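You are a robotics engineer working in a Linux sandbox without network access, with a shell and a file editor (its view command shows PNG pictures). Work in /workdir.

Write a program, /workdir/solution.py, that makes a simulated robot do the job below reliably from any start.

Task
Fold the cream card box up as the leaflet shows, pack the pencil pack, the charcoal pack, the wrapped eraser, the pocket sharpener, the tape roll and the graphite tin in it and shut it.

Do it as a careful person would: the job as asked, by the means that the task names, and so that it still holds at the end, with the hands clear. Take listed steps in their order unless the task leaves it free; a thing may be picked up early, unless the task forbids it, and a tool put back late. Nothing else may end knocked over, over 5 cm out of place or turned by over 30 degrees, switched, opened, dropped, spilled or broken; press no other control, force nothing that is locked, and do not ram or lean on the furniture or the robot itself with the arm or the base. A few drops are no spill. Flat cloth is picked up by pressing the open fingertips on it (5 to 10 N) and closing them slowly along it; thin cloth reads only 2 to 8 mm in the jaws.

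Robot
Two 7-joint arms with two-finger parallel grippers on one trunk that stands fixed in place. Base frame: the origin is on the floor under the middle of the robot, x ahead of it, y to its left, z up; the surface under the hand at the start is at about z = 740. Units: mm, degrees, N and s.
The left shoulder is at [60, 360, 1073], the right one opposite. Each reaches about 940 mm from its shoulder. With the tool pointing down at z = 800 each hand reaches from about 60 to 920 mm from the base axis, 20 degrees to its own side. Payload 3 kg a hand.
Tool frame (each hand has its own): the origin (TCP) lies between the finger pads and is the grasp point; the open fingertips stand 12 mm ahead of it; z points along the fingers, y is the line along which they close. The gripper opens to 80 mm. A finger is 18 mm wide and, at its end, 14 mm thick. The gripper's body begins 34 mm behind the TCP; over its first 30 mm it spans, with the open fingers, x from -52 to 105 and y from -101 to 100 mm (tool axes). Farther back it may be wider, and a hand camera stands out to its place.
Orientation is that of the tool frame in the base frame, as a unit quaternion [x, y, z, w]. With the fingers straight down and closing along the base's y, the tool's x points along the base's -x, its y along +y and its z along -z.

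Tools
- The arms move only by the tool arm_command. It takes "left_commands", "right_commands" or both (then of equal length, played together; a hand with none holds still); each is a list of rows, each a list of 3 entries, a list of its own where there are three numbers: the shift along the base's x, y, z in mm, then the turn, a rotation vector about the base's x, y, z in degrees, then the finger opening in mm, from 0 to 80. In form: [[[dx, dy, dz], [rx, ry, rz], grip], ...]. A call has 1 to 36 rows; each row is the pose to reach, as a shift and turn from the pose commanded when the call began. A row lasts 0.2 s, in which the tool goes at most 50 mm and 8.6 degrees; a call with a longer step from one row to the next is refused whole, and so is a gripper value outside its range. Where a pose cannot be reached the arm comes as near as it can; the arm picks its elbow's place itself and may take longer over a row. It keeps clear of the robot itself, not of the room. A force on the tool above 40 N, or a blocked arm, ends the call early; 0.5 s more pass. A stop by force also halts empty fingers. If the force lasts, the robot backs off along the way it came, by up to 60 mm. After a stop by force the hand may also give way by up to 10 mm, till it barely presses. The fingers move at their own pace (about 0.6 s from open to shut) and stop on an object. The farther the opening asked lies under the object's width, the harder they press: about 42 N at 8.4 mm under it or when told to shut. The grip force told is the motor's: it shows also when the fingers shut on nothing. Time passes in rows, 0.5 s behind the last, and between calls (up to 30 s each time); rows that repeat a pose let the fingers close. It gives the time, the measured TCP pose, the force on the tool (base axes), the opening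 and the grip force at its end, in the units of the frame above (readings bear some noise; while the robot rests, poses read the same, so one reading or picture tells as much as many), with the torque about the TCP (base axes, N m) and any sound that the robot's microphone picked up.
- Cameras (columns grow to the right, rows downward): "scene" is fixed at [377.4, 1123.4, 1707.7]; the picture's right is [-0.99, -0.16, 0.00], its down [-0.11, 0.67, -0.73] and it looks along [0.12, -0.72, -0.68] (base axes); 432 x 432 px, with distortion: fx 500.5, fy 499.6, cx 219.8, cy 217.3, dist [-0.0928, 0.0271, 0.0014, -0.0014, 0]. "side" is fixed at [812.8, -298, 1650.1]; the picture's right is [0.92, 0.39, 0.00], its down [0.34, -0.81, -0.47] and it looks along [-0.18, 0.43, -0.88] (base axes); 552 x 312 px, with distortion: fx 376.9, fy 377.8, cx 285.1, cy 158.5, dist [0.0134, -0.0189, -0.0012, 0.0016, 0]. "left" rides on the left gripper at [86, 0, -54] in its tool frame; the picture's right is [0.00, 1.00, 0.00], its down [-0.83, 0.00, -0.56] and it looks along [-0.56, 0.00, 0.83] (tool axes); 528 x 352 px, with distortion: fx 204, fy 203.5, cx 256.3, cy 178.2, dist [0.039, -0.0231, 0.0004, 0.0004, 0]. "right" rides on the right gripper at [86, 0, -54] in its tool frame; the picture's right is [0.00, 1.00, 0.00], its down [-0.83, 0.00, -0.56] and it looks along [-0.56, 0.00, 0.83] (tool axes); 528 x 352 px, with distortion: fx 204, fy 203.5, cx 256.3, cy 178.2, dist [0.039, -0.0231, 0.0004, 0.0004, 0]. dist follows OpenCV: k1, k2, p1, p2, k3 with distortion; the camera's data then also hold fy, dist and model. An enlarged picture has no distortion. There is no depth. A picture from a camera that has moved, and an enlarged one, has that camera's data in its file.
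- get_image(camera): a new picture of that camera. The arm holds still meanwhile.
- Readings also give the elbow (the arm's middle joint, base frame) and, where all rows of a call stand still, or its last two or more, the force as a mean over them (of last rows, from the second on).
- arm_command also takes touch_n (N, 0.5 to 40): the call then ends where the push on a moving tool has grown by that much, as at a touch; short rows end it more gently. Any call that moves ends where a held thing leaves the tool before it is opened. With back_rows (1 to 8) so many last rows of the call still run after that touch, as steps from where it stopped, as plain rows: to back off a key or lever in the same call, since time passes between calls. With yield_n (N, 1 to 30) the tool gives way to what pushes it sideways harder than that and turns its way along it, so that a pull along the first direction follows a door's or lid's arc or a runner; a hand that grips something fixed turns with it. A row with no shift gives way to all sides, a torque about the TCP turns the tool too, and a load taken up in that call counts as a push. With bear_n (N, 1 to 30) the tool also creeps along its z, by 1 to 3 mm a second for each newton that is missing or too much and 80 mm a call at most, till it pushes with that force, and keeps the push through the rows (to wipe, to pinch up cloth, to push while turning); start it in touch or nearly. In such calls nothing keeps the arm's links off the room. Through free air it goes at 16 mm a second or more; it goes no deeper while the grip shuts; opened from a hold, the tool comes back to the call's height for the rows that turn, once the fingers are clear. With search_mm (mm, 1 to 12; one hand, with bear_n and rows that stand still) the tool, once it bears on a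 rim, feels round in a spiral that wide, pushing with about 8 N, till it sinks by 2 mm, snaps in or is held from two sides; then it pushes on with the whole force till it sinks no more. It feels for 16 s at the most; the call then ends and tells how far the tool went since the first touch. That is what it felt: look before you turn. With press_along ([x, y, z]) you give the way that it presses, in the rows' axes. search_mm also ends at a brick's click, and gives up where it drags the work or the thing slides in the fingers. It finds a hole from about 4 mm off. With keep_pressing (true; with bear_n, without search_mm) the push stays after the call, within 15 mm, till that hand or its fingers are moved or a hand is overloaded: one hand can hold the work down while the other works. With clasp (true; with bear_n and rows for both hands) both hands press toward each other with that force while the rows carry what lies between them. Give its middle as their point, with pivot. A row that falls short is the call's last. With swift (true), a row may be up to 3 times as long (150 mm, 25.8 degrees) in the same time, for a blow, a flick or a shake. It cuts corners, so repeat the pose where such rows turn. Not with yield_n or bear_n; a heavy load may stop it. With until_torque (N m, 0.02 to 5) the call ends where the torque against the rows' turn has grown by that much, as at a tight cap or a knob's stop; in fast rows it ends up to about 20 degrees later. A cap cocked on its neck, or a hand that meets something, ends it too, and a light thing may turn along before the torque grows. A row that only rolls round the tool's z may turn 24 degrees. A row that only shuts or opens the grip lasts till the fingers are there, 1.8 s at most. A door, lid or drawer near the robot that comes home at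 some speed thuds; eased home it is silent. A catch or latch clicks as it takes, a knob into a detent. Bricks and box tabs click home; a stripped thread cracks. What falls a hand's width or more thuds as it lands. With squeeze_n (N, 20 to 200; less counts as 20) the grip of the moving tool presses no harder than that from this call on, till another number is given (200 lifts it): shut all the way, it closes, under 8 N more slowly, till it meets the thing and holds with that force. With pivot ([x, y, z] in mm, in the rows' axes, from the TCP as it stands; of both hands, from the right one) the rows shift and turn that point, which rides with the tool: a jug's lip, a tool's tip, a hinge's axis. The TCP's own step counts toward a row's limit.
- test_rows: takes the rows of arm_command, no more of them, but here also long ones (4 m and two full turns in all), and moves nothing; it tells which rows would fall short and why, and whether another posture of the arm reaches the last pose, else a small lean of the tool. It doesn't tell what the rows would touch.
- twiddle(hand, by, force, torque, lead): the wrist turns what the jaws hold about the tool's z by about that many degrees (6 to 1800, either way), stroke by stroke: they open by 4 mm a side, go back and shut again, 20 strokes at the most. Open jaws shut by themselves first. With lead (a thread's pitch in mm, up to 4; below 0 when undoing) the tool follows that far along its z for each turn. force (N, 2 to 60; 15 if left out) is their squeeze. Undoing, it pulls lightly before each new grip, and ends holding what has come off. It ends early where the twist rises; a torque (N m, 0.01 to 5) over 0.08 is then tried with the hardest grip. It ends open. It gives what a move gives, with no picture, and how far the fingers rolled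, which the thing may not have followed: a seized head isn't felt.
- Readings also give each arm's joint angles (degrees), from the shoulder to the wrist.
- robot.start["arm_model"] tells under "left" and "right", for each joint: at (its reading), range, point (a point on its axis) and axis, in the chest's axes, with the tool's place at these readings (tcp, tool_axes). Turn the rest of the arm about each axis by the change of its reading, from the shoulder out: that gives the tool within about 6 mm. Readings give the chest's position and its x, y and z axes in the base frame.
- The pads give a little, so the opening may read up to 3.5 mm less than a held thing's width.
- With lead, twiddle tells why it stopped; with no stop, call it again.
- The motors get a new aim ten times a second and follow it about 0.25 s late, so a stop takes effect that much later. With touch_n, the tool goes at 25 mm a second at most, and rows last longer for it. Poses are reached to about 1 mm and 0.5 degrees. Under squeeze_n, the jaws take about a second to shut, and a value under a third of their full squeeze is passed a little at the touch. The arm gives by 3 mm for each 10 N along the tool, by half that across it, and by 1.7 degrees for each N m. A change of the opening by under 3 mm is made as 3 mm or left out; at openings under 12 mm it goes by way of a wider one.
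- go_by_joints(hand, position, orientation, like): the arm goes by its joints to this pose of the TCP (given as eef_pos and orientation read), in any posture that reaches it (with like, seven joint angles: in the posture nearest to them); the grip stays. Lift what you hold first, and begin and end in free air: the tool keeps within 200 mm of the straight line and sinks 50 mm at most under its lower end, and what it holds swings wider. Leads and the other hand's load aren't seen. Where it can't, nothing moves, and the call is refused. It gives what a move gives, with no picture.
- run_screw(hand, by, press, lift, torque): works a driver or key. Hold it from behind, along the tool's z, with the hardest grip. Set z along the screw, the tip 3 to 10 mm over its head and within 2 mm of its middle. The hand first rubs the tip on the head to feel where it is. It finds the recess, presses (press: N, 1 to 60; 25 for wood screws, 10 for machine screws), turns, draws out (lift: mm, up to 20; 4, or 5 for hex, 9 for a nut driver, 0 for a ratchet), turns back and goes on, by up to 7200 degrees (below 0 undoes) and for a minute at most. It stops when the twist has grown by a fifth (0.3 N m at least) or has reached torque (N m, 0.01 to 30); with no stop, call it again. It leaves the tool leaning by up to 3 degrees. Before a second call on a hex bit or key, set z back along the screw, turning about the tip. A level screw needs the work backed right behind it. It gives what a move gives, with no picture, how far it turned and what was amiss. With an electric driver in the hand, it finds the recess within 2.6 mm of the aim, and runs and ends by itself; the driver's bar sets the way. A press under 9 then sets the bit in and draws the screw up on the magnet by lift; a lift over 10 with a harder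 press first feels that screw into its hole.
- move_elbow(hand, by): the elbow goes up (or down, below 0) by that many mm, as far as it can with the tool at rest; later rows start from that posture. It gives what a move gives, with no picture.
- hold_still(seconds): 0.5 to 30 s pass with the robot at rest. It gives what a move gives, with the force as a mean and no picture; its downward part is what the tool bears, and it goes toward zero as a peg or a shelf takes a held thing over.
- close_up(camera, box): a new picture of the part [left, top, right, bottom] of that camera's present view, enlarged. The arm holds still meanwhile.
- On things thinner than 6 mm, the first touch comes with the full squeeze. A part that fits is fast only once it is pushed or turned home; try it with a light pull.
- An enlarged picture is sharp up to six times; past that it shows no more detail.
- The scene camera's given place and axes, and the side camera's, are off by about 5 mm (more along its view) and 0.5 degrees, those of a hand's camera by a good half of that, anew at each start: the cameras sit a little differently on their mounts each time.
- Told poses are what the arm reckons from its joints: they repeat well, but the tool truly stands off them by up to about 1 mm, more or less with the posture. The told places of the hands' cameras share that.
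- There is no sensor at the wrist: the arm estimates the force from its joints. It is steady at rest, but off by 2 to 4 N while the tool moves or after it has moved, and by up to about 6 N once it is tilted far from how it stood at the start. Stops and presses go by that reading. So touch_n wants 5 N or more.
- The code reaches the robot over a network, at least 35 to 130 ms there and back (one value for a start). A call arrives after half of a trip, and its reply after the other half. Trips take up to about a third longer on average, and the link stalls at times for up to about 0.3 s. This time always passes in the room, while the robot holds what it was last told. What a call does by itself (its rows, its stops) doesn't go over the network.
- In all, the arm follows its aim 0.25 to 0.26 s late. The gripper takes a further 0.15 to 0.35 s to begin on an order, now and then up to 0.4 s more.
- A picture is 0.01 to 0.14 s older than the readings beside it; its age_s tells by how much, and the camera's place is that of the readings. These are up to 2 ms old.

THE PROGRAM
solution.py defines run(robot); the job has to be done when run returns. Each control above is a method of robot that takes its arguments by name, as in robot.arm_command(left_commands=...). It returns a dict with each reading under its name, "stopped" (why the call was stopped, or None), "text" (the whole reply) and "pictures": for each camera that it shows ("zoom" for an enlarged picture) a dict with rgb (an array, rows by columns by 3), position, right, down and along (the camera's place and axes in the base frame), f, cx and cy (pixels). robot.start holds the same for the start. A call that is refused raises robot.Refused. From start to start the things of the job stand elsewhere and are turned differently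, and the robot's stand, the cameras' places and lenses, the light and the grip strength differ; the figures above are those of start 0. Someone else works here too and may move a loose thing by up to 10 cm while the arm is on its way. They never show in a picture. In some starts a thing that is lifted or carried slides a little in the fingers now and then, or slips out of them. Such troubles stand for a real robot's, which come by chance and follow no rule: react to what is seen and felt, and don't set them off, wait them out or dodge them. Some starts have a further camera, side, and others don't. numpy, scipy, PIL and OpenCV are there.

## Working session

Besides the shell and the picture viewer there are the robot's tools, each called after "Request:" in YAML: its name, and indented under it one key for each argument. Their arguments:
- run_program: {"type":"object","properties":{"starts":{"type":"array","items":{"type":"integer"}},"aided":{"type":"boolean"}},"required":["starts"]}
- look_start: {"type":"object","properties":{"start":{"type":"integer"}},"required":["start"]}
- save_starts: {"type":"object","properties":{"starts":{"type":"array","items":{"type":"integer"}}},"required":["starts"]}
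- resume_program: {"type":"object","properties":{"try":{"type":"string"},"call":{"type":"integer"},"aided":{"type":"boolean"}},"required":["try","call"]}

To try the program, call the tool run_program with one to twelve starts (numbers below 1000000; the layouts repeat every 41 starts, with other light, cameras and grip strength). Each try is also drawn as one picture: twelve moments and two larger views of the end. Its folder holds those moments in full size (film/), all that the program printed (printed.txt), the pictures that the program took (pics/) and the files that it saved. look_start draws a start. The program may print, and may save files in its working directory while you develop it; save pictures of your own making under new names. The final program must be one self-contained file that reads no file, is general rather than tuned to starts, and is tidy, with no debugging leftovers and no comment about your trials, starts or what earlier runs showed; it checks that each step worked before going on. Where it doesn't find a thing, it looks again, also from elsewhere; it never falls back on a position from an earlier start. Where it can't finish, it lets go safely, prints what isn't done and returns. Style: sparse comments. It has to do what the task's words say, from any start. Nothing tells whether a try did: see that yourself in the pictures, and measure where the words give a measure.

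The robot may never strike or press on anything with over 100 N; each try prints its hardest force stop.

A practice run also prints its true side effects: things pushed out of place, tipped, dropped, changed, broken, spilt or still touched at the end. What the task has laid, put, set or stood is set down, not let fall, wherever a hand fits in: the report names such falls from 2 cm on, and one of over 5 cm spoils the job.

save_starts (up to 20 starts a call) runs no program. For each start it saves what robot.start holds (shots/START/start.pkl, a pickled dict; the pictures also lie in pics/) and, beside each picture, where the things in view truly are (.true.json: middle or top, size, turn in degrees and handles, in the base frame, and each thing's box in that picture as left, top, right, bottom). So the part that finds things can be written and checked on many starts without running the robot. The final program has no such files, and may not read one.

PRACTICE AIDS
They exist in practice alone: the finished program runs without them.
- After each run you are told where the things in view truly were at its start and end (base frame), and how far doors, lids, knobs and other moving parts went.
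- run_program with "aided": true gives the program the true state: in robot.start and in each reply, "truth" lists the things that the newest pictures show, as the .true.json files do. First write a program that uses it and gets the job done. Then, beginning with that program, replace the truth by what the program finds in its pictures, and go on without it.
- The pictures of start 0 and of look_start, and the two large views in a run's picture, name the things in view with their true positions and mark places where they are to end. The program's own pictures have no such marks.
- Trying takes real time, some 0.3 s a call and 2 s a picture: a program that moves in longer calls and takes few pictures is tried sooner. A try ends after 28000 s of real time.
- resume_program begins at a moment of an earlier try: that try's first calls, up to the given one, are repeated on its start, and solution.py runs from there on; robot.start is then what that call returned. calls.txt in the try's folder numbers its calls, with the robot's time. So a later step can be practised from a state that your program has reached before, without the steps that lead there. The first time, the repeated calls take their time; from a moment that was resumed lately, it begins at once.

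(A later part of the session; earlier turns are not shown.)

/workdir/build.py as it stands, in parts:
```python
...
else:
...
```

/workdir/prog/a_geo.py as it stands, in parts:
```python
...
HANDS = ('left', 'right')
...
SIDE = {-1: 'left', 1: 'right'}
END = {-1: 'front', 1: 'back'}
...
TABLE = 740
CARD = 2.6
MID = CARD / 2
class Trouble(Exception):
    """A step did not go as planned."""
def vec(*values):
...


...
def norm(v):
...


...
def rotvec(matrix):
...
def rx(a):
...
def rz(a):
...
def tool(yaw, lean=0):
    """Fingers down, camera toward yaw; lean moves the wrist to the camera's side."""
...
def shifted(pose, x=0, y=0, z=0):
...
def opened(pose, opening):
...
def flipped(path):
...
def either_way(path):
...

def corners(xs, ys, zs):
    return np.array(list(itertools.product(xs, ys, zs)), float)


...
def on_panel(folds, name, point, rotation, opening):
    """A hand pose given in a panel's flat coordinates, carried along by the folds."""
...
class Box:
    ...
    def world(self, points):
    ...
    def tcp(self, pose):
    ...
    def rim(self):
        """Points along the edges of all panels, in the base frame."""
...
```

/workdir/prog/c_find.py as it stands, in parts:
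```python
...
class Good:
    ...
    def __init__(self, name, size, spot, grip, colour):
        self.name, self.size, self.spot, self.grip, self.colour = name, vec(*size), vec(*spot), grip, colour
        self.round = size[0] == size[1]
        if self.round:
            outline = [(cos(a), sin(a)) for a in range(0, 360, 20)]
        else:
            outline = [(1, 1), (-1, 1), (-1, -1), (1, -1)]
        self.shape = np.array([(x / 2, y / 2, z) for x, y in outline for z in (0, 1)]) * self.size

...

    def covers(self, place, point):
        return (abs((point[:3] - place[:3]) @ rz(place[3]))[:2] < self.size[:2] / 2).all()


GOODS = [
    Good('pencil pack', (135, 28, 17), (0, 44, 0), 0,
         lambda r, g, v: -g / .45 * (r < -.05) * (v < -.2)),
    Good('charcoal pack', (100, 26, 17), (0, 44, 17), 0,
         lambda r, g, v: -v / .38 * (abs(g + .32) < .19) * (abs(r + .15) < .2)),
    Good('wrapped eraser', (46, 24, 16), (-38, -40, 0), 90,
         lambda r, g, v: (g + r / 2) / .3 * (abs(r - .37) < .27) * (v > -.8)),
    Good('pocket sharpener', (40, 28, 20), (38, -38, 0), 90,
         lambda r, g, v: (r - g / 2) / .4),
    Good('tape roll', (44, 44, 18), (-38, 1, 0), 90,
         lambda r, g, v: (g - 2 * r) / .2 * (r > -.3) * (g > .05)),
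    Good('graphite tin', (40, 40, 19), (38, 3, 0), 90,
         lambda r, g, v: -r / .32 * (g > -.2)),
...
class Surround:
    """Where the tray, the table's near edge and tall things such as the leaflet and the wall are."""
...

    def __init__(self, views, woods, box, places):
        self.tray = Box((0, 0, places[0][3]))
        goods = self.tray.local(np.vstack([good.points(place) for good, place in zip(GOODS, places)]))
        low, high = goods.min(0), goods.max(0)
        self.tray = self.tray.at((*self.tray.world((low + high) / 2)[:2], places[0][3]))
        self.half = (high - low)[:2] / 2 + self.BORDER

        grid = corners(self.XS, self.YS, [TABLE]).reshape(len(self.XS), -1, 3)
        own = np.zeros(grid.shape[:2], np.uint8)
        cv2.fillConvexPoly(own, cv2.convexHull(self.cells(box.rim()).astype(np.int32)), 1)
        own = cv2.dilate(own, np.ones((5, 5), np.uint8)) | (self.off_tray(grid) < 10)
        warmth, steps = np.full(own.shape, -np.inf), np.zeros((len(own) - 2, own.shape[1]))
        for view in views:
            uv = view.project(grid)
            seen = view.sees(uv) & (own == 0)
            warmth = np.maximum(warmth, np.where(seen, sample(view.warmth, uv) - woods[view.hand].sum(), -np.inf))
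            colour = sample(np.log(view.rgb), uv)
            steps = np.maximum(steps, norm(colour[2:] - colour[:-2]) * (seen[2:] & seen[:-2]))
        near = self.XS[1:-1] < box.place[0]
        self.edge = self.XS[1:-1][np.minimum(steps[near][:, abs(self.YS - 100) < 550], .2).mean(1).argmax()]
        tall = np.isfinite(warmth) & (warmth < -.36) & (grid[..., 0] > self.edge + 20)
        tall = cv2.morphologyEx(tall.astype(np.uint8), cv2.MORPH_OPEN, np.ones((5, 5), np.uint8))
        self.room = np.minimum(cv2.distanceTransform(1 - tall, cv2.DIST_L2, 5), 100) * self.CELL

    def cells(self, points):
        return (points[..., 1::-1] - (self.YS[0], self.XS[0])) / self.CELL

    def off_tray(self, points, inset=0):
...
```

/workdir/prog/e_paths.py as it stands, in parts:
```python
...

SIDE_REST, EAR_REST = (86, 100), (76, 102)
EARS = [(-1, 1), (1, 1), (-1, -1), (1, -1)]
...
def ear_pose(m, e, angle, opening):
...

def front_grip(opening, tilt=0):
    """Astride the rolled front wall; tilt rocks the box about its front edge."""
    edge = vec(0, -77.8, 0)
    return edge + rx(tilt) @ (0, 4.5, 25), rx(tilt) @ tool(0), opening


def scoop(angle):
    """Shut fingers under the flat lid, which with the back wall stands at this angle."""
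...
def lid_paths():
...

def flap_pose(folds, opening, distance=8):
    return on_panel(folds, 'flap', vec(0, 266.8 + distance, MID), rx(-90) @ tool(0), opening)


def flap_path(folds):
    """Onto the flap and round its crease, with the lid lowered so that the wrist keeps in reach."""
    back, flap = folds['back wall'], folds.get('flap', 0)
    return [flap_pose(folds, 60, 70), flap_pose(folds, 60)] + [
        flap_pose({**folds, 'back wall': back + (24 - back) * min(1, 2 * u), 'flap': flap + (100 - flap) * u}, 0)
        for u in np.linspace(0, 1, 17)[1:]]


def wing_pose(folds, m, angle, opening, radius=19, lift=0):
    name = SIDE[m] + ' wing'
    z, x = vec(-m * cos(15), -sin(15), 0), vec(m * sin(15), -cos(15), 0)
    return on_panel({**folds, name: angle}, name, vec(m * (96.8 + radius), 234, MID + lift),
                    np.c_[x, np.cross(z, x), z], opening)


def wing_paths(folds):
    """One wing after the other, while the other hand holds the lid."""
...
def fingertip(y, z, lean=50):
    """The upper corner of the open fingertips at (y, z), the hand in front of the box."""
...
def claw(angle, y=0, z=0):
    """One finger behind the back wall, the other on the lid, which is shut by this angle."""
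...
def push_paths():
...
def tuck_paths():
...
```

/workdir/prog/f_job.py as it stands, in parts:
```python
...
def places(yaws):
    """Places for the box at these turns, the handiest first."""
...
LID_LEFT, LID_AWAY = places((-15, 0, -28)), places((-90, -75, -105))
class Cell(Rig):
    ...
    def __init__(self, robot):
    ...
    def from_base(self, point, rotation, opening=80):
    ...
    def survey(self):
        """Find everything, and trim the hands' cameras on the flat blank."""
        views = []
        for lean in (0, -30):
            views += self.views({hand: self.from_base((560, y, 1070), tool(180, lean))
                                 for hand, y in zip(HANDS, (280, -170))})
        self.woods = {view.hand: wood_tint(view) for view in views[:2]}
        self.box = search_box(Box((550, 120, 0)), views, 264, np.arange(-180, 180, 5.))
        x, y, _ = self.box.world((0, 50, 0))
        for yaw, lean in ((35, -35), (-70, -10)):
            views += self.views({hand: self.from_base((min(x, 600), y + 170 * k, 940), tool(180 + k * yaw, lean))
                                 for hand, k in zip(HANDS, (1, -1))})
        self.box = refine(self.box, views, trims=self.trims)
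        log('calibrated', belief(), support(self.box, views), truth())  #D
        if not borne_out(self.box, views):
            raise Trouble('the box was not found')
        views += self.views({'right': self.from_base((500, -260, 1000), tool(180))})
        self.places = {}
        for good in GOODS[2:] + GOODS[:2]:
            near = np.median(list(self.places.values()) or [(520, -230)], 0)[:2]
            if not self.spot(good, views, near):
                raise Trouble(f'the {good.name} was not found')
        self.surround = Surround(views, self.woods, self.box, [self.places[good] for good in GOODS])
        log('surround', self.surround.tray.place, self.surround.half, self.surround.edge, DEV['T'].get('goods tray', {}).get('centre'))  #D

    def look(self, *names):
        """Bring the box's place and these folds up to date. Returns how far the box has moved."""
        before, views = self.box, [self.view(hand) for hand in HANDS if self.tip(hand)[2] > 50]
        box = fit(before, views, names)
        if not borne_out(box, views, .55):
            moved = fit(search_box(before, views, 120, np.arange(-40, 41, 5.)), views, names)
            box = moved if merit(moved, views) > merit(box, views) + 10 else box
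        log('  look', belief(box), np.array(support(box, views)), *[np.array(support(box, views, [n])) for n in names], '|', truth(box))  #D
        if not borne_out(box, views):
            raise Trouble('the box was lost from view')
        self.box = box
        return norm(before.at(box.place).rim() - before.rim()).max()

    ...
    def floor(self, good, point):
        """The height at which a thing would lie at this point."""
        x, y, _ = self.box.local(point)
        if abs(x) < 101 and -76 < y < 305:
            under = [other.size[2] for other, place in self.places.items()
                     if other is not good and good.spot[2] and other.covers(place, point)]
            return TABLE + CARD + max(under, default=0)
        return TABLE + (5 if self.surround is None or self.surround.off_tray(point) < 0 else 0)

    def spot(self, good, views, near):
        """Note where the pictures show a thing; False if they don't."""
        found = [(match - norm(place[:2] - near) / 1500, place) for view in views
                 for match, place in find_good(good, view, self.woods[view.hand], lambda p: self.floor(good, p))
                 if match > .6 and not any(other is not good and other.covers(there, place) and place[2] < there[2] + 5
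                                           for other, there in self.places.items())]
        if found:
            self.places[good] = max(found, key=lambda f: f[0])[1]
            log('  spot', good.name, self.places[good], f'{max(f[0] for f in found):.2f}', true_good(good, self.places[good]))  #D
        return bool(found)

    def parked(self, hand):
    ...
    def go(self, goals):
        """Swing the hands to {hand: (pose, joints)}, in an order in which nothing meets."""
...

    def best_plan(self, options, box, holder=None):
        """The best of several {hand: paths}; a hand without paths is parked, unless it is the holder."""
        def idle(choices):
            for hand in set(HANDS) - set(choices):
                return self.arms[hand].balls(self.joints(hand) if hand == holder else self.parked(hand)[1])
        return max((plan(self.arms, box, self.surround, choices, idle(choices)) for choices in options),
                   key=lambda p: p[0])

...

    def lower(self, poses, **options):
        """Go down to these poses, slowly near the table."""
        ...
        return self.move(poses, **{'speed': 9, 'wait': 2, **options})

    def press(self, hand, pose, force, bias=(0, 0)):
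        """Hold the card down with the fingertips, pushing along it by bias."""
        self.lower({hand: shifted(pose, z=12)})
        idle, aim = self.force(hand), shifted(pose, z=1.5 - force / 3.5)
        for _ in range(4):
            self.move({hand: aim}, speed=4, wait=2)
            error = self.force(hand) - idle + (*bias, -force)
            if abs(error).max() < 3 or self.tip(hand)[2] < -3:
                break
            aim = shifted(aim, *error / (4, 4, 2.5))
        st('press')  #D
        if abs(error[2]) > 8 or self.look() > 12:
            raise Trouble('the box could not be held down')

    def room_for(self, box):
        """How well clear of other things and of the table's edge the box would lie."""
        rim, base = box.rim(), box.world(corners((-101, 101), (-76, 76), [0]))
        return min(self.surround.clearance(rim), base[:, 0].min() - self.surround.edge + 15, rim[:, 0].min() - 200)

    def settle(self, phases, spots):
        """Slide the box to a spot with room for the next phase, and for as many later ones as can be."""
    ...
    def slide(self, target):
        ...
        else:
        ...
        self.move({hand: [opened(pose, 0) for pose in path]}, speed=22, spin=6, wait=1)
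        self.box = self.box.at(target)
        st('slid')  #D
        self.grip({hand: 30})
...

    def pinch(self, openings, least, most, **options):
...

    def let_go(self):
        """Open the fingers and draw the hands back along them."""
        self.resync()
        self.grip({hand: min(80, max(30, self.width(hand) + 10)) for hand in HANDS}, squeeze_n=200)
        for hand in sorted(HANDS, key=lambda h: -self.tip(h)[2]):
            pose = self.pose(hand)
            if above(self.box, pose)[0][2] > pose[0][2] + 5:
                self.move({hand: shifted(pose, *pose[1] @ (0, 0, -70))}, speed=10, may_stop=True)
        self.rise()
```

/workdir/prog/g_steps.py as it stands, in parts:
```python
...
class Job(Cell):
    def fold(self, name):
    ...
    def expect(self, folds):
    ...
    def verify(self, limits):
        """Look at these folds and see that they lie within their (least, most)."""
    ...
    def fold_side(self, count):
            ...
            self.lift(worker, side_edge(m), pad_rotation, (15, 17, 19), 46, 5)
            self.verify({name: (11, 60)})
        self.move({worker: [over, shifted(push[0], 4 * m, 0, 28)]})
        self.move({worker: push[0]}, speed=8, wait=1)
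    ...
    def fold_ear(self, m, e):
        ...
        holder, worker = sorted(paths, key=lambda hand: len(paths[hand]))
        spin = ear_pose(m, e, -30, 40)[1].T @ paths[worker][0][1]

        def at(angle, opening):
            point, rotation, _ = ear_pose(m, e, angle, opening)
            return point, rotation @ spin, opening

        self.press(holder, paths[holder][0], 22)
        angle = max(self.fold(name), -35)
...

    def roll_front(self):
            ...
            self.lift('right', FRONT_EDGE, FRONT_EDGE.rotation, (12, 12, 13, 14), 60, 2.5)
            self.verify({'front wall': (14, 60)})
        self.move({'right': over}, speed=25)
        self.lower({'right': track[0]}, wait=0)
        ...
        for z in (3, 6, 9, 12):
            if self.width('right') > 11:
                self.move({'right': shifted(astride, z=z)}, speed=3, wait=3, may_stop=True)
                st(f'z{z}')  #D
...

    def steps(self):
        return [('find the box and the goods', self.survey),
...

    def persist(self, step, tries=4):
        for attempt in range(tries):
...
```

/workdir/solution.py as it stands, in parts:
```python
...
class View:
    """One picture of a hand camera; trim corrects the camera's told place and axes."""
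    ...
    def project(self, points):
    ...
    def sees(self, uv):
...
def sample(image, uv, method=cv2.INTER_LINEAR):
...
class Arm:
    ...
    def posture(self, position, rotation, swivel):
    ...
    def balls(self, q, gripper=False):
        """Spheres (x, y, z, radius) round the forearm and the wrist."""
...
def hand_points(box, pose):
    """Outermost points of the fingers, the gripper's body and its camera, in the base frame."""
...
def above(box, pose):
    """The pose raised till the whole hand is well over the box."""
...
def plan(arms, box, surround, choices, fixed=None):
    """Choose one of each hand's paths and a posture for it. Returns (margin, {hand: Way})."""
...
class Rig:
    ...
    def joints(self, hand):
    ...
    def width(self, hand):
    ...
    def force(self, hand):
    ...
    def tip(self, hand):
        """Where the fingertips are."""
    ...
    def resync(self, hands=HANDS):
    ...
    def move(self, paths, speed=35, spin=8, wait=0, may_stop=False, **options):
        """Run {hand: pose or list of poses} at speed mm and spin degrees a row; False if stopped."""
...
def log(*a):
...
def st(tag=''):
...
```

View /tmp/m.png

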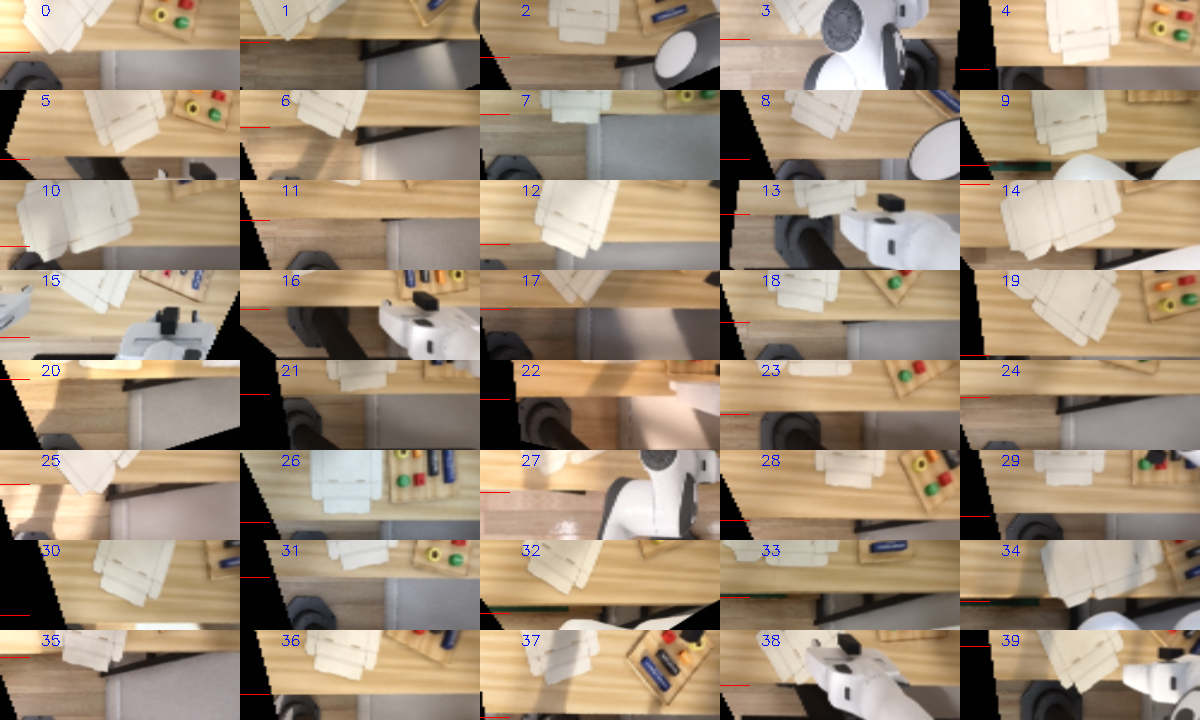

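```bash
cd /workdir; python3 - <<'EOF'
def sub(f,a,b,n=1):
    s=open(f).read(); assert s.count(a)>=1,(f,a); open(f,'w').write(s.replace(a,b,n))
def between(f,a,b,new):
    s=open(f).read(); i=s.index(a); j=s.index(b,i) if b else len(s); open(f,'w').write(s[:i]+new+s[j:])
# --- surround
between('prog/c_find.py','    def __init__(self, views, woods, box, places):','    def cells(','''    def __init__(self, views, scene, woods, box, places):
        self.tray = Box((0, 0, places[0][3]))
        goods = self.tray.local(np.vstack([good.points(place) for good, place in zip(GOODS, places)]))
        low, high = goods.min(0), goods.max(0)
        self.tray = self.tray.at((*self.tray.world((low + high) / 2)[:2], places[0][3]))
        self.half = (high - low)[:2] / 2 + self.BORDER

        grid = corners(self.XS, self.YS, [TABLE]).reshape(len(self.XS), -1, 3)
        own = np.zeros(grid.shape[:2], np.uint8)
        cv2.fillConvexPoly(own, cv2.convexHull(self.cells(box.rim()).astype(np.int32)), 1)
        bare = (cv2.dilate(own, np.ones((5, 5), np.uint8)) == 0) & (self.off_tray(grid) > 10)

        uv = scene.project(grid)
        yellow, seen = sample(scene.tint[..., 1], uv), scene.sees(uv) & bare & (abs(self.YS - 100) < 500)
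        rise = (np.clip(yellow[3:] - yellow[:-3], -.06, .06) * (seen[3:] & seen[:-3])).sum(1)
        self.edge = self.XS[np.argmax(rise * (self.XS[:-3] < box.place[0] - 100))] + 12

        warmth = np.full(own.shape, -np.inf)
        for view in views:
            uv = view.project(grid)
            warmth = np.maximum(warmth, np.where(view.sees(uv) & bare,
                                                 sample(view.warmth, uv) - woods[view.hand].sum(), -np.inf))
        tall = np.isfinite(warmth) & (warmth < -.36) & (grid[..., 0] > self.edge + 40)
        tall = cv2.morphologyEx(tall.astype(np.uint8), cv2.MORPH_OPEN, np.ones((5, 5), np.uint8))
        self.room = np.minimum(cv2.distanceTransform(1 - tall, cv2.DIST_L2, 5), 100) * self.CELL

''')
sub('prog/f_job.py',"self.surround = Surround(views, self.woods,","scene = View(self.robot.start['pictures']['scene'])\n        self.surround = Surround(views, scene, self.woods,")
sub('prog/c_find.py',"(0, 44, 0), 0","(0, 41, 0), 0"); sub('prog/c_find.py',"(0, 44, 17)","(0, 41, 17)")
sub('prog/c_find.py',"(-38, -40, 0)","(-38, -39.5, 0)"); sub('prog/c_find.py',"(38, -38, 0)","(38, -37.5, 0)")
sub('prog/c_find.py',"(-38, 1, 0)","(-38, 0, 0)"); sub('prog/c_find.py',"(38, 3, 0)","(38, 2, 0)")
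sub('prog/c_find.py',"""        self.round = size[0] == size[1]
""","""        self.round, self.width = size[0] == size[1], size[0] if grip else size[1]
""")
sub('prog/c_find.py',"""    def covers(self, place, point):
        return (abs((point[:3] - place[:3]) @ rz(place[3]))[:2] < self.size[:2] / 2).all()
""","""    def apart(self, place, points):
        \"\"\"How far points lie outside its outline, seen from above.\"\"\"
        local = ((points[..., :3] - place[:3]) @ rz(place[3]))[..., :2]
        return norm(local) - self.size[0] / 2 if self.round else (abs(local) - self.size[:2] / 2).max(-1)
""")
sub('prog/f_job.py',"other.covers(place, point)]","other.apart(place, point) < 0]")
sub('prog/f_job.py',"other.covers(there, place) and place[2] < there[2] + 5","other.apart(there, place) < 0 and abs(place[2] - there[2]) < 5")
# --- press, let go
between('prog/f_job.py','    def press(','    def room_for(','''    def press(self, hand, pose, force, bias=(0, 0)):
        """Hold the card down with the fingertips, pushing along it by bias."""
        pose = shifted(pose, z=TABLE + CARD - hand_points(self.box, pose)[:, 2].min())
        self.lower({hand: shifted(pose, z=10)})
        idle, aim = self.force(hand), shifted(pose, z=-force / 3.6)
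        for _ in range(4):
            self.move({hand: aim}, speed=4, wait=2)
            error = self.force(hand) - idle + (*bias, -force)
            if abs(error).max() < 3 or self.tip(hand)[2] < -3:
                break
            aim = shifted(aim, *error / (4, 4, 2.5))
        st('press')  #D
        box = self.box
        if abs(error[2]) > 8 or self.look() > 9:
            raise Trouble('the box was not held down in its place')
        self.box = box

''')
between('prog/f_job.py','    def let_go(',None,'''    def let_go(self):
        """Open the fingers where they hold something and draw the hands back along them."""
        holding = [hand for hand in HANDS if self.width(hand) > self.pose(hand)[2] + 1]
        if holding:
            self.grip({hand: min(80, max(30, self.width(hand) + 8)) for hand in holding}, squeeze_n=200)
        for hand in sorted(HANDS, key=lambda h: -self.tip(h)[2]):
            pose = self.pose(hand)
            if above(self.box, pose)[0][2] > pose[0][2] + 5:
                self.move({hand: shifted(pose, *pose[1] @ (0, 0, -70))}, speed=10, may_stop=True)
        self.rise()
''')
between('prog/f_job.py','    def best_plan(','    def lower(','''    def best_plan(self, options, box):
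        """The best of several {hand: paths}; a hand without paths is parked."""
        def idle(choices):
            for hand in set(HANDS) - set(choices):
                return self.arms[hand].balls(self.parked(hand)[1])
        return max((plan(self.arms, box, self.surround, choices, idle(choices)) for choices in options),
                   key=lambda p: p[0])

    def stage(self, *options):
        """Bring the hands over the start of their paths and see that the box is still there."""
        margin, ways = self.best_plan(options, self.box)
        log('  stage', f'{margin:.0f}', *[w.joints.round() for w in ways.values()])  #D
        if margin <= 0:
            raise Trouble('the arms have no room')
        self.go({hand: (ways[hand].start, ways[hand].joints) if hand in ways else self.parked(hand) for hand in HANDS})
        self.move({hand: way.start for hand, way in ways.items()}, wait=1)
        if self.look() > 20:
            raise Trouble('the box has been moved')
        return {hand: way.path for hand, way in ways.items()}

''')
sub('prog/g_steps.py',"            self.verify({name: (11, 60)})\n","")
sub('prog/g_steps.py',"            self.verify({'front wall': (14, 60)})\n","")
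sub('prog/g_steps.py',"        if self.width('right') > 11:\n            raise","        if not 6 < self.width('right') <= 11:\n            raise")
sub('prog/g_steps.py',"""        self.resync()
        astride, clicks = opened(self.pose('right'), 0), 0
        self.grip({'right': 0}, wait=6, squeeze_n=20)
""","""        astride, clicks = (self.tip('right'), astride[1], 0), 0
        self.move({'right': astride}, wait=6, squeeze_n=20)
""")
sub('prog/g_steps.py',"""        spin = ear_pose(m, e, -30, 40)[1].T @ paths[worker][0][1]

        def at(angle, opening):
            point, rotation, _ = ear_pose(m, e, angle, opening)
            return point, rotation @ spin, opening

""","""        at = as_chosen(partial(ear_pose, m, e), ear_pose(m, e, -30, 40), paths[worker][0])
""")
sub('prog/a_geo.py','''def corners(''','''def as_chosen(make_pose, plain, chosen):
    """make_pose with the hand turned half round, if the chosen pose is that against the plain one."""
    if np.allclose(plain[1], chosen[1], atol=.5):
        return make_pose
    return lambda *args: flipped([make_pose(*args)])[0]


def corners(''')
between('prog/e_paths.py','def flap_pose(','def wing_pose(','''def flap_pose(folds, opening, distance=8):
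    return on_panel(folds, 'flap', vec(0, 266.8 + distance, MID), rx(-90) @ tool(0), opening)


def flap_crease(folds):
    """The folds on the way round the flap's crease, with the lid lowered so that the wrist keeps in reach."""
    back, flap = folds['back wall'], folds.get('flap', 0)
    return [{**folds, 'back wall': back + (24 - back) * min(1, 2 * u), 'flap': flap + (100 - flap) * u}
            for u in np.linspace(0, 1, 17)[1:]]


def flap_paths(folds):
    path = [flap_pose(folds, 60, 70), flap_pose(folds, 60)] + [flap_pose(f, 0) for f in flap_crease(folds)]
    return {'right': either_way([front_grip(30)]), 'left': either_way(path)}


''')
between('prog/g_steps.py','    def steps(self):','    def persist(','''    def find(self, good):
        """Look for a thing where it was last seen, then all over the table."""
        near = self.places[good][:2]
        lookouts = [(*near, 960), (*self.box.place[:2], 980), (520, -60, 1070), (480, -380, 1070), (700, -200, 1040)]
        for x, y, z in lookouts:
            pose = self.from_base((min(x + 20, 700), min(y, 200), z), tool(180))
            self.go({'left': self.parked('left'), 'right': (pose, self.arms['right'].posture(*self.box.tcp(pose), 15))})
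            if self.spot(good, [self.view(hand) for hand in HANDS], near):
                return
        raise Trouble(f'the {good.name} was not found')

    def packed(self, good):
        points = self.box.local(good.points(self.places[good]))
        return (abs(points[:, :2] - (0, 1.7)) < (92, 62)).all()

    def grasp(self, good):
        """The pose astride a thing that leaves the fingers most room."""
        place = self.places[good]

        def room(pose):
            fingers = self.box.world(corners((-9, 0, 9), np.outer((-1, 1), pose[2] / 2 + vec(0, 14.3)).ravel(), [0])
                                     @ pose[1].T + pose[0])
            return min(other.apart(there, fingers).min() for other, there in self.places.items()
                       if other is not good and there[2] + other.size[2] > place[2] + 3)

        yaws = self.surround.tray.place[2] + vec(90, 0, 45, 135) if good.round else [place[3] + good.grip]
        return max((self.from_base(place[:3] + (0, 0, GRIP_DEPTH), tool(yaw), good.width + spare)
                    for spare in (17, 12, 7) for yaw in yaws), key=lambda pose: min(room(pose), 3))

    def pack(self, good):
        if self.packed(good):
            return
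        self.settle([[carry_paths(self.grasp(other), other)] for other in GOODS[GOODS.index(good):]], LID_LEFT)
        planned, *_, over, end = self.stage(carry_paths(self.grasp(good), good))['right']
        if not self.spot(good, [self.view('right')], self.places[good][:2]):
            self.find(good)
            raise Trouble(f'the {good.name} has been moved')
        pick = min(either_way([self.grasp(good)]), key=lambda path: norm(path[0][1] - planned[1]).sum())[0]
        if norm(pick[0][:2] - planned[0][:2]) > 20 or norm(rotvec(pick[1] @ planned[1].T)) > 25:
            raise Trouble(f'the {good.name} has been moved')
        self.move({'right': shifted(pick, z=50)}, wait=1)
        self.move({'right': pick}, speed=5, wait=1, touch_n=7)
        if self.tip('right')[2] > pick[0][2] + 4:
            raise Trouble(f'the fingers landed on something by the {good.name}')
        self.grip({'right': 0}, wait=6, squeeze_n=20)
        st('gripped')  #D
        if self.width('right') < 12:
            raise Trouble(f'the fingers missed the {good.name}')
        if not self.move({'right': [opened(carry_height(pick), 0), over]}, speed=28, wait=1, may_stop=True) \\
                or self.width('right') < 12:
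            raise Trouble(f'the {good.name} slipped out')
        st('over')  #D
        self.move({'right': shifted(end, z=-1.5)}, speed=5, wait=1, touch_n=7)
        st('down')  #D
        self.places[good] = vec(*self.box.world(good.spot + (0, 0, CARD)), self.box.place[2])
        self.grip({'right': self.width('right') + 8}, squeeze_n=200)
        self.rise()
        self.look()
        if not self.spot(good, [self.view('right')], self.places[good][:2]):
            self.find(good)
        if not self.packed(good):
            raise Trouble(f'the {good.name} is not in the box')

    def lid_phases(self):
        return [[lid_paths()], [flap_paths({'back wall': 39, **self.box.folds})]]

    def raise_lid(self):
        if self.fold('back wall') > 30:
            return
        self.settle(self.lid_phases(), LID_LEFT)
        paths = self.stage(lid_paths())
        grip = as_chosen(front_grip, front_grip(30), paths['right'][0])
        self.lower({hand: path[0] for hand, path in paths.items()})
        self.pinch({'right': 0}, 6, 14)
        self.move({'right': grip(0, 9)}, spin=2, wait=2)
        self.move({'left': [scoop(7), scoop(12), scoop(20)]}, speed=8, wait=1)
        self.move({'right': grip(0)}, spin=2, wait=1)
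        self.expect({'back wall': 39, 'lid': 1})
        self.move({'left': [scoop(a) for a in range(25, 98, 8)]}, speed=15, wait=15)
        st('lid up')  #D
        self.move({'left': [scoop(a) for a in range(89, 32, -8)] + [shifted(scoop(33), 0, 70, 10)]}, speed=20)
        self.grip({'right': 30})
        self.rise()
        self.verify({'back wall': (30, 60), 'lid': (-10, 20)})

    def crease_flap(self):
        if self.fold('flap') > 46:
            return
        self.settle(self.lid_phases()[1:], LID_LEFT)
        planned = flap_pose(self.box.folds, 60, 70)
        paths = self.stage(flap_paths(self.box.folds))
        folds, at = self.box.folds, as_chosen(flap_pose, planned, paths['left'][0])
        self.lower({'right': paths['right'][0], 'left': at(folds, 60, 70)}, speed=14)
        self.pinch({'right': 0}, 6, 14)
        self.move({'left': at(folds, 60)}, speed=15)
        self.pinch({'left': 0}, .5, 8)
        self.expect({'flap': 56})
        self.move({'left': [at(f, 0) for f in flap_crease(folds)]}, speed=15, spin=7, wait=15)
        st('flap')  #D
        self.move({'left': [at({**folds, 'back wall': 24 + (folds['back wall'] - 24) * u, 'flap': 100 - 41 * u}, 0)
                            for u in np.linspace(0, 1, 8)[1:]]}, speed=15, spin=7, wait=1)
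        self.grip({'left': 50, 'right': 30})
        self.move({'left': at(self.box.folds, 50, 80)}, speed=20)
        self.rise()
        self.verify({'back wall': (25, 60), 'flap': (46, 80)})

    def flatten_wing(self, hand, at):
        """Come at a half folded wing with open fingers and squeeze it toward the lid."""
        self.move({hand: [at(30, 46, 60), at(0, 46, 40, 4)]}, speed=15)
        self.move({hand: at(0, 46, -12, 4)}, speed=5, wait=1)
        self.move({hand: at(0, 26, -12, 11)}, speed=3, wait=3, may_stop=True)
        self.move({hand: at(0, 26, -28, 11)}, speed=4, wait=1)
        self.grip({hand: 14})
        self.move({hand: at(0, 14, -28, 4)}, speed=3, wait=8, may_stop=True)
        st('flat')  #D

    def fold_wings(self):
        names = {hand: f'{hand} wing' for hand in HANDS}
        if all(self.fold(name) >= WING_REST[0] for name in names.values()):
            return
        self.settle([[wing_paths(self.box.folds)]], LID_AWAY)
        self.stage(wing_paths(self.box.folds))
        at = {hand: partial(wing_pose, self.box.folds, m) for m, hand in SIDE.items()}
        flat = {hand: max(12, self.fold(names[hand])) for hand in ('right', 'left') if self.fold(names[hand]) < 48}
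        self.move({hand: at[hand](20, 70, 90) for hand in HANDS}, speed=25)
        if flat:
            self.move({hand: at[hand](angle, 70) for hand, angle in flat.items()}, speed=15)
            self.pinch({hand: 0 for hand in flat}, .5, 8)
        for hand in sorted(('right', 'left'), key=lambda h: h in flat):
            self.expect({names[hand]: 60})
            if hand in flat:
                self.move({hand: [at[hand](a, 0) for a in np.linspace(flat[hand], 108, 13)[1:]]}, spin=8.5, wait=8)
                st('wing')  #D
                self.move({hand: [at[hand](a, 0) for a in range(100, 59, -8)]}, spin=8.5, wait=1)
                self.grip({hand: 46})
                self.move({hand: at[hand](60, 46, 60)}, speed=15)
            self.flatten_wing(hand, at[hand])
            self.expect({names[hand]: 95})
        self.grip({hand: 30 for hand in HANDS})
        self.move({hand: [at[hand](0, 30, -15, 10), at[hand](0, 30, 45, 10)] for hand in HANDS}, speed=8)
        self.move({hand: at[hand](20, 70, 90) for hand in HANDS}, speed=20, wait=1)
        self.verify({name: WING_REST for name in names.values()})

    def bend_lid(self):
        """Push the lid over once, so that its crease keeps enough of a bend for the fingers to span it."""
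        if self.fold('lid') > 24:
            return
        self.settle([[push_paths()], [tuck_paths()]], LID_LEFT)
        paths = self.stage(push_paths())
        push = paths['left']
        self.lower({hand: path[0] for hand, path in paths.items()}, speed=14)
        self.move({'left': push[1], 'right': paths['right'][1]}, speed=8, wait=1)
        self.expect({'back wall': 59, 'lid': 34})
        self.move({'left': push[2:-3]}, speed=10)
        self.move({'left': push[-3:]}, speed=4, wait=8)
        st('pushed')  #D
        self.move({'left': [shifted(push[-1], 0, 30, 12), shifted(push[-1], 0, 80, 40), shifted(push[-1], 0, 130, 50)]},
                  speed=12)
        self.move({'right': paths['right'][0]}, speed=12)
        self.rise()
        self.verify({'back wall': (45, 80), 'lid': (24, 60)})

    def shut(self):
        self.settle([[tuck_paths()]], LID_LEFT)
        paths = self.stage(tuck_paths())
        at = as_chosen(claw, claw(50), paths['left'][0])
        self.move({hand: path[0] for hand, path in paths.items()}, speed=20)
        self.move({'left': [at(50, 40, 15), at(50, 15), at(50)]}, speed=8, wait=1)
        st('c50')  #D
        self.move({'left': [at(a, -1) for a in (56, 62, 67)]}, speed=4, spin=3, wait=2)
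        st('c67')  #D
        self.move({'right': fingertip(-90, 93)}, speed=10)
        self.move({'right': [fingertip(*p) for p in ((-83, 92), (-74, 88), (-65, 85), (-56, 84))]}, speed=2.5, wait=2)
        st('tucked')  #D
        self.move({'left': [at(73, -1), at(79, -1)], 'right': [fingertip(-57, 75), fingertip(-57, 66)]},
                  speed=2.5, spin=1.5, wait=2)
        st('d79')  #D
        self.move({'right': fingertip(-90, 70)}, speed=5)
        self.move({'left': [at(85, -1), at(92, -1)]}, speed=3, spin=2, wait=4)
        st('c92')  #D
        self.expect({'back wall': 88, 'lid': 92, 'flap': 88})
        self.move({'left': [at(90, 10, 10), at(90, 90, 100)], 'right': [fingertip(-110, 75), fingertip(-150, 110)]},
                  speed=15, wait=10)
        self.verify({'back wall': (80, 96), 'lid': (84, 102)})

    def steps(self):
        return [('find the box and the goods', self.survey),
                *[(f'fold side {count}', partial(self.fold_side, count)) for count in (1, 2)],
                *[(f'fold the {SIDE[m]} {END[e]} ear', partial(self.fold_ear, m, e)) for m, e in EARS],
                ('roll the front wall over', self.roll_front),
                *[(f'pack the {good.name}', partial(self.pack, good)) for good in GOODS],
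                ('raise the lid', self.raise_lid), ('fold the flap', self.crease_flap),
                ('fold the wings', self.fold_wings), ('bend the lid', self.bend_lid), ('shut the lid', self.shut)]

''')
sub('prog/e_paths.py','SIDE_REST, EAR_REST = (86, 100), (76, 102)','SIDE_REST, EAR_REST, WING_REST = (86, 100), (76, 102), (84, 115)\nGRIP_DEPTH = 6')
sub('prog/e_paths.py','''def front_grip(''','''def carry_height(pose):
    return shifted(pose, z=64 + GRIP_DEPTH - pose[0][2])


def carry_paths(grasp, good):
    """From over a thing to its spot in the box, the least turn first."""
    end = good.spot + (0, 0, CARD + GRIP_DEPTH), tool(good.grip), 0
    paths = [[shifted(a, z=30), carry_height(a), carry_height(b), b]
             for a in [grasp] + flipped([grasp]) for b in [end] + flipped([end])]
    return {'right': sorted(paths, key=lambda path: -np.trace(path[0][1].T @ path[-1][1]))}


def front_grip(''')
# goods ride along with the box
sub('prog/f_job.py','''        self.box = self.box.at(target)
        st('slid')''','''        self.shift_box(self.box.at(target))
        st('slid')''')
sub('prog/f_job.py','''        self.box = box
        return norm(before''','''        self.shift_box(box)
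        return norm(before''')
sub('prog/f_job.py','''            raise Trouble('the box was not found')
        self.box = box
''','''            raise Trouble('the box was not found')
        self.shift_box(box)
''')
sub('prog/f_job.py','''    def look(self''','''    def shift_box(self, box):
        """Take a new place for the box; what lies in it goes along."""
        for good, place in self.places.items():
            local = self.box.local(place[:3])
            if (abs(local[:2]) < (101, 76)).all():
                self.places[good] = vec(*box.world(local), place[3] + box.place[2] - self.box.place[2])
        self.box = box

    def look(self''')
EOF
python3 build.py dev; python3 -m pyflakes solution.py 2>/dev/null | head
```

```text
1720 lines
```

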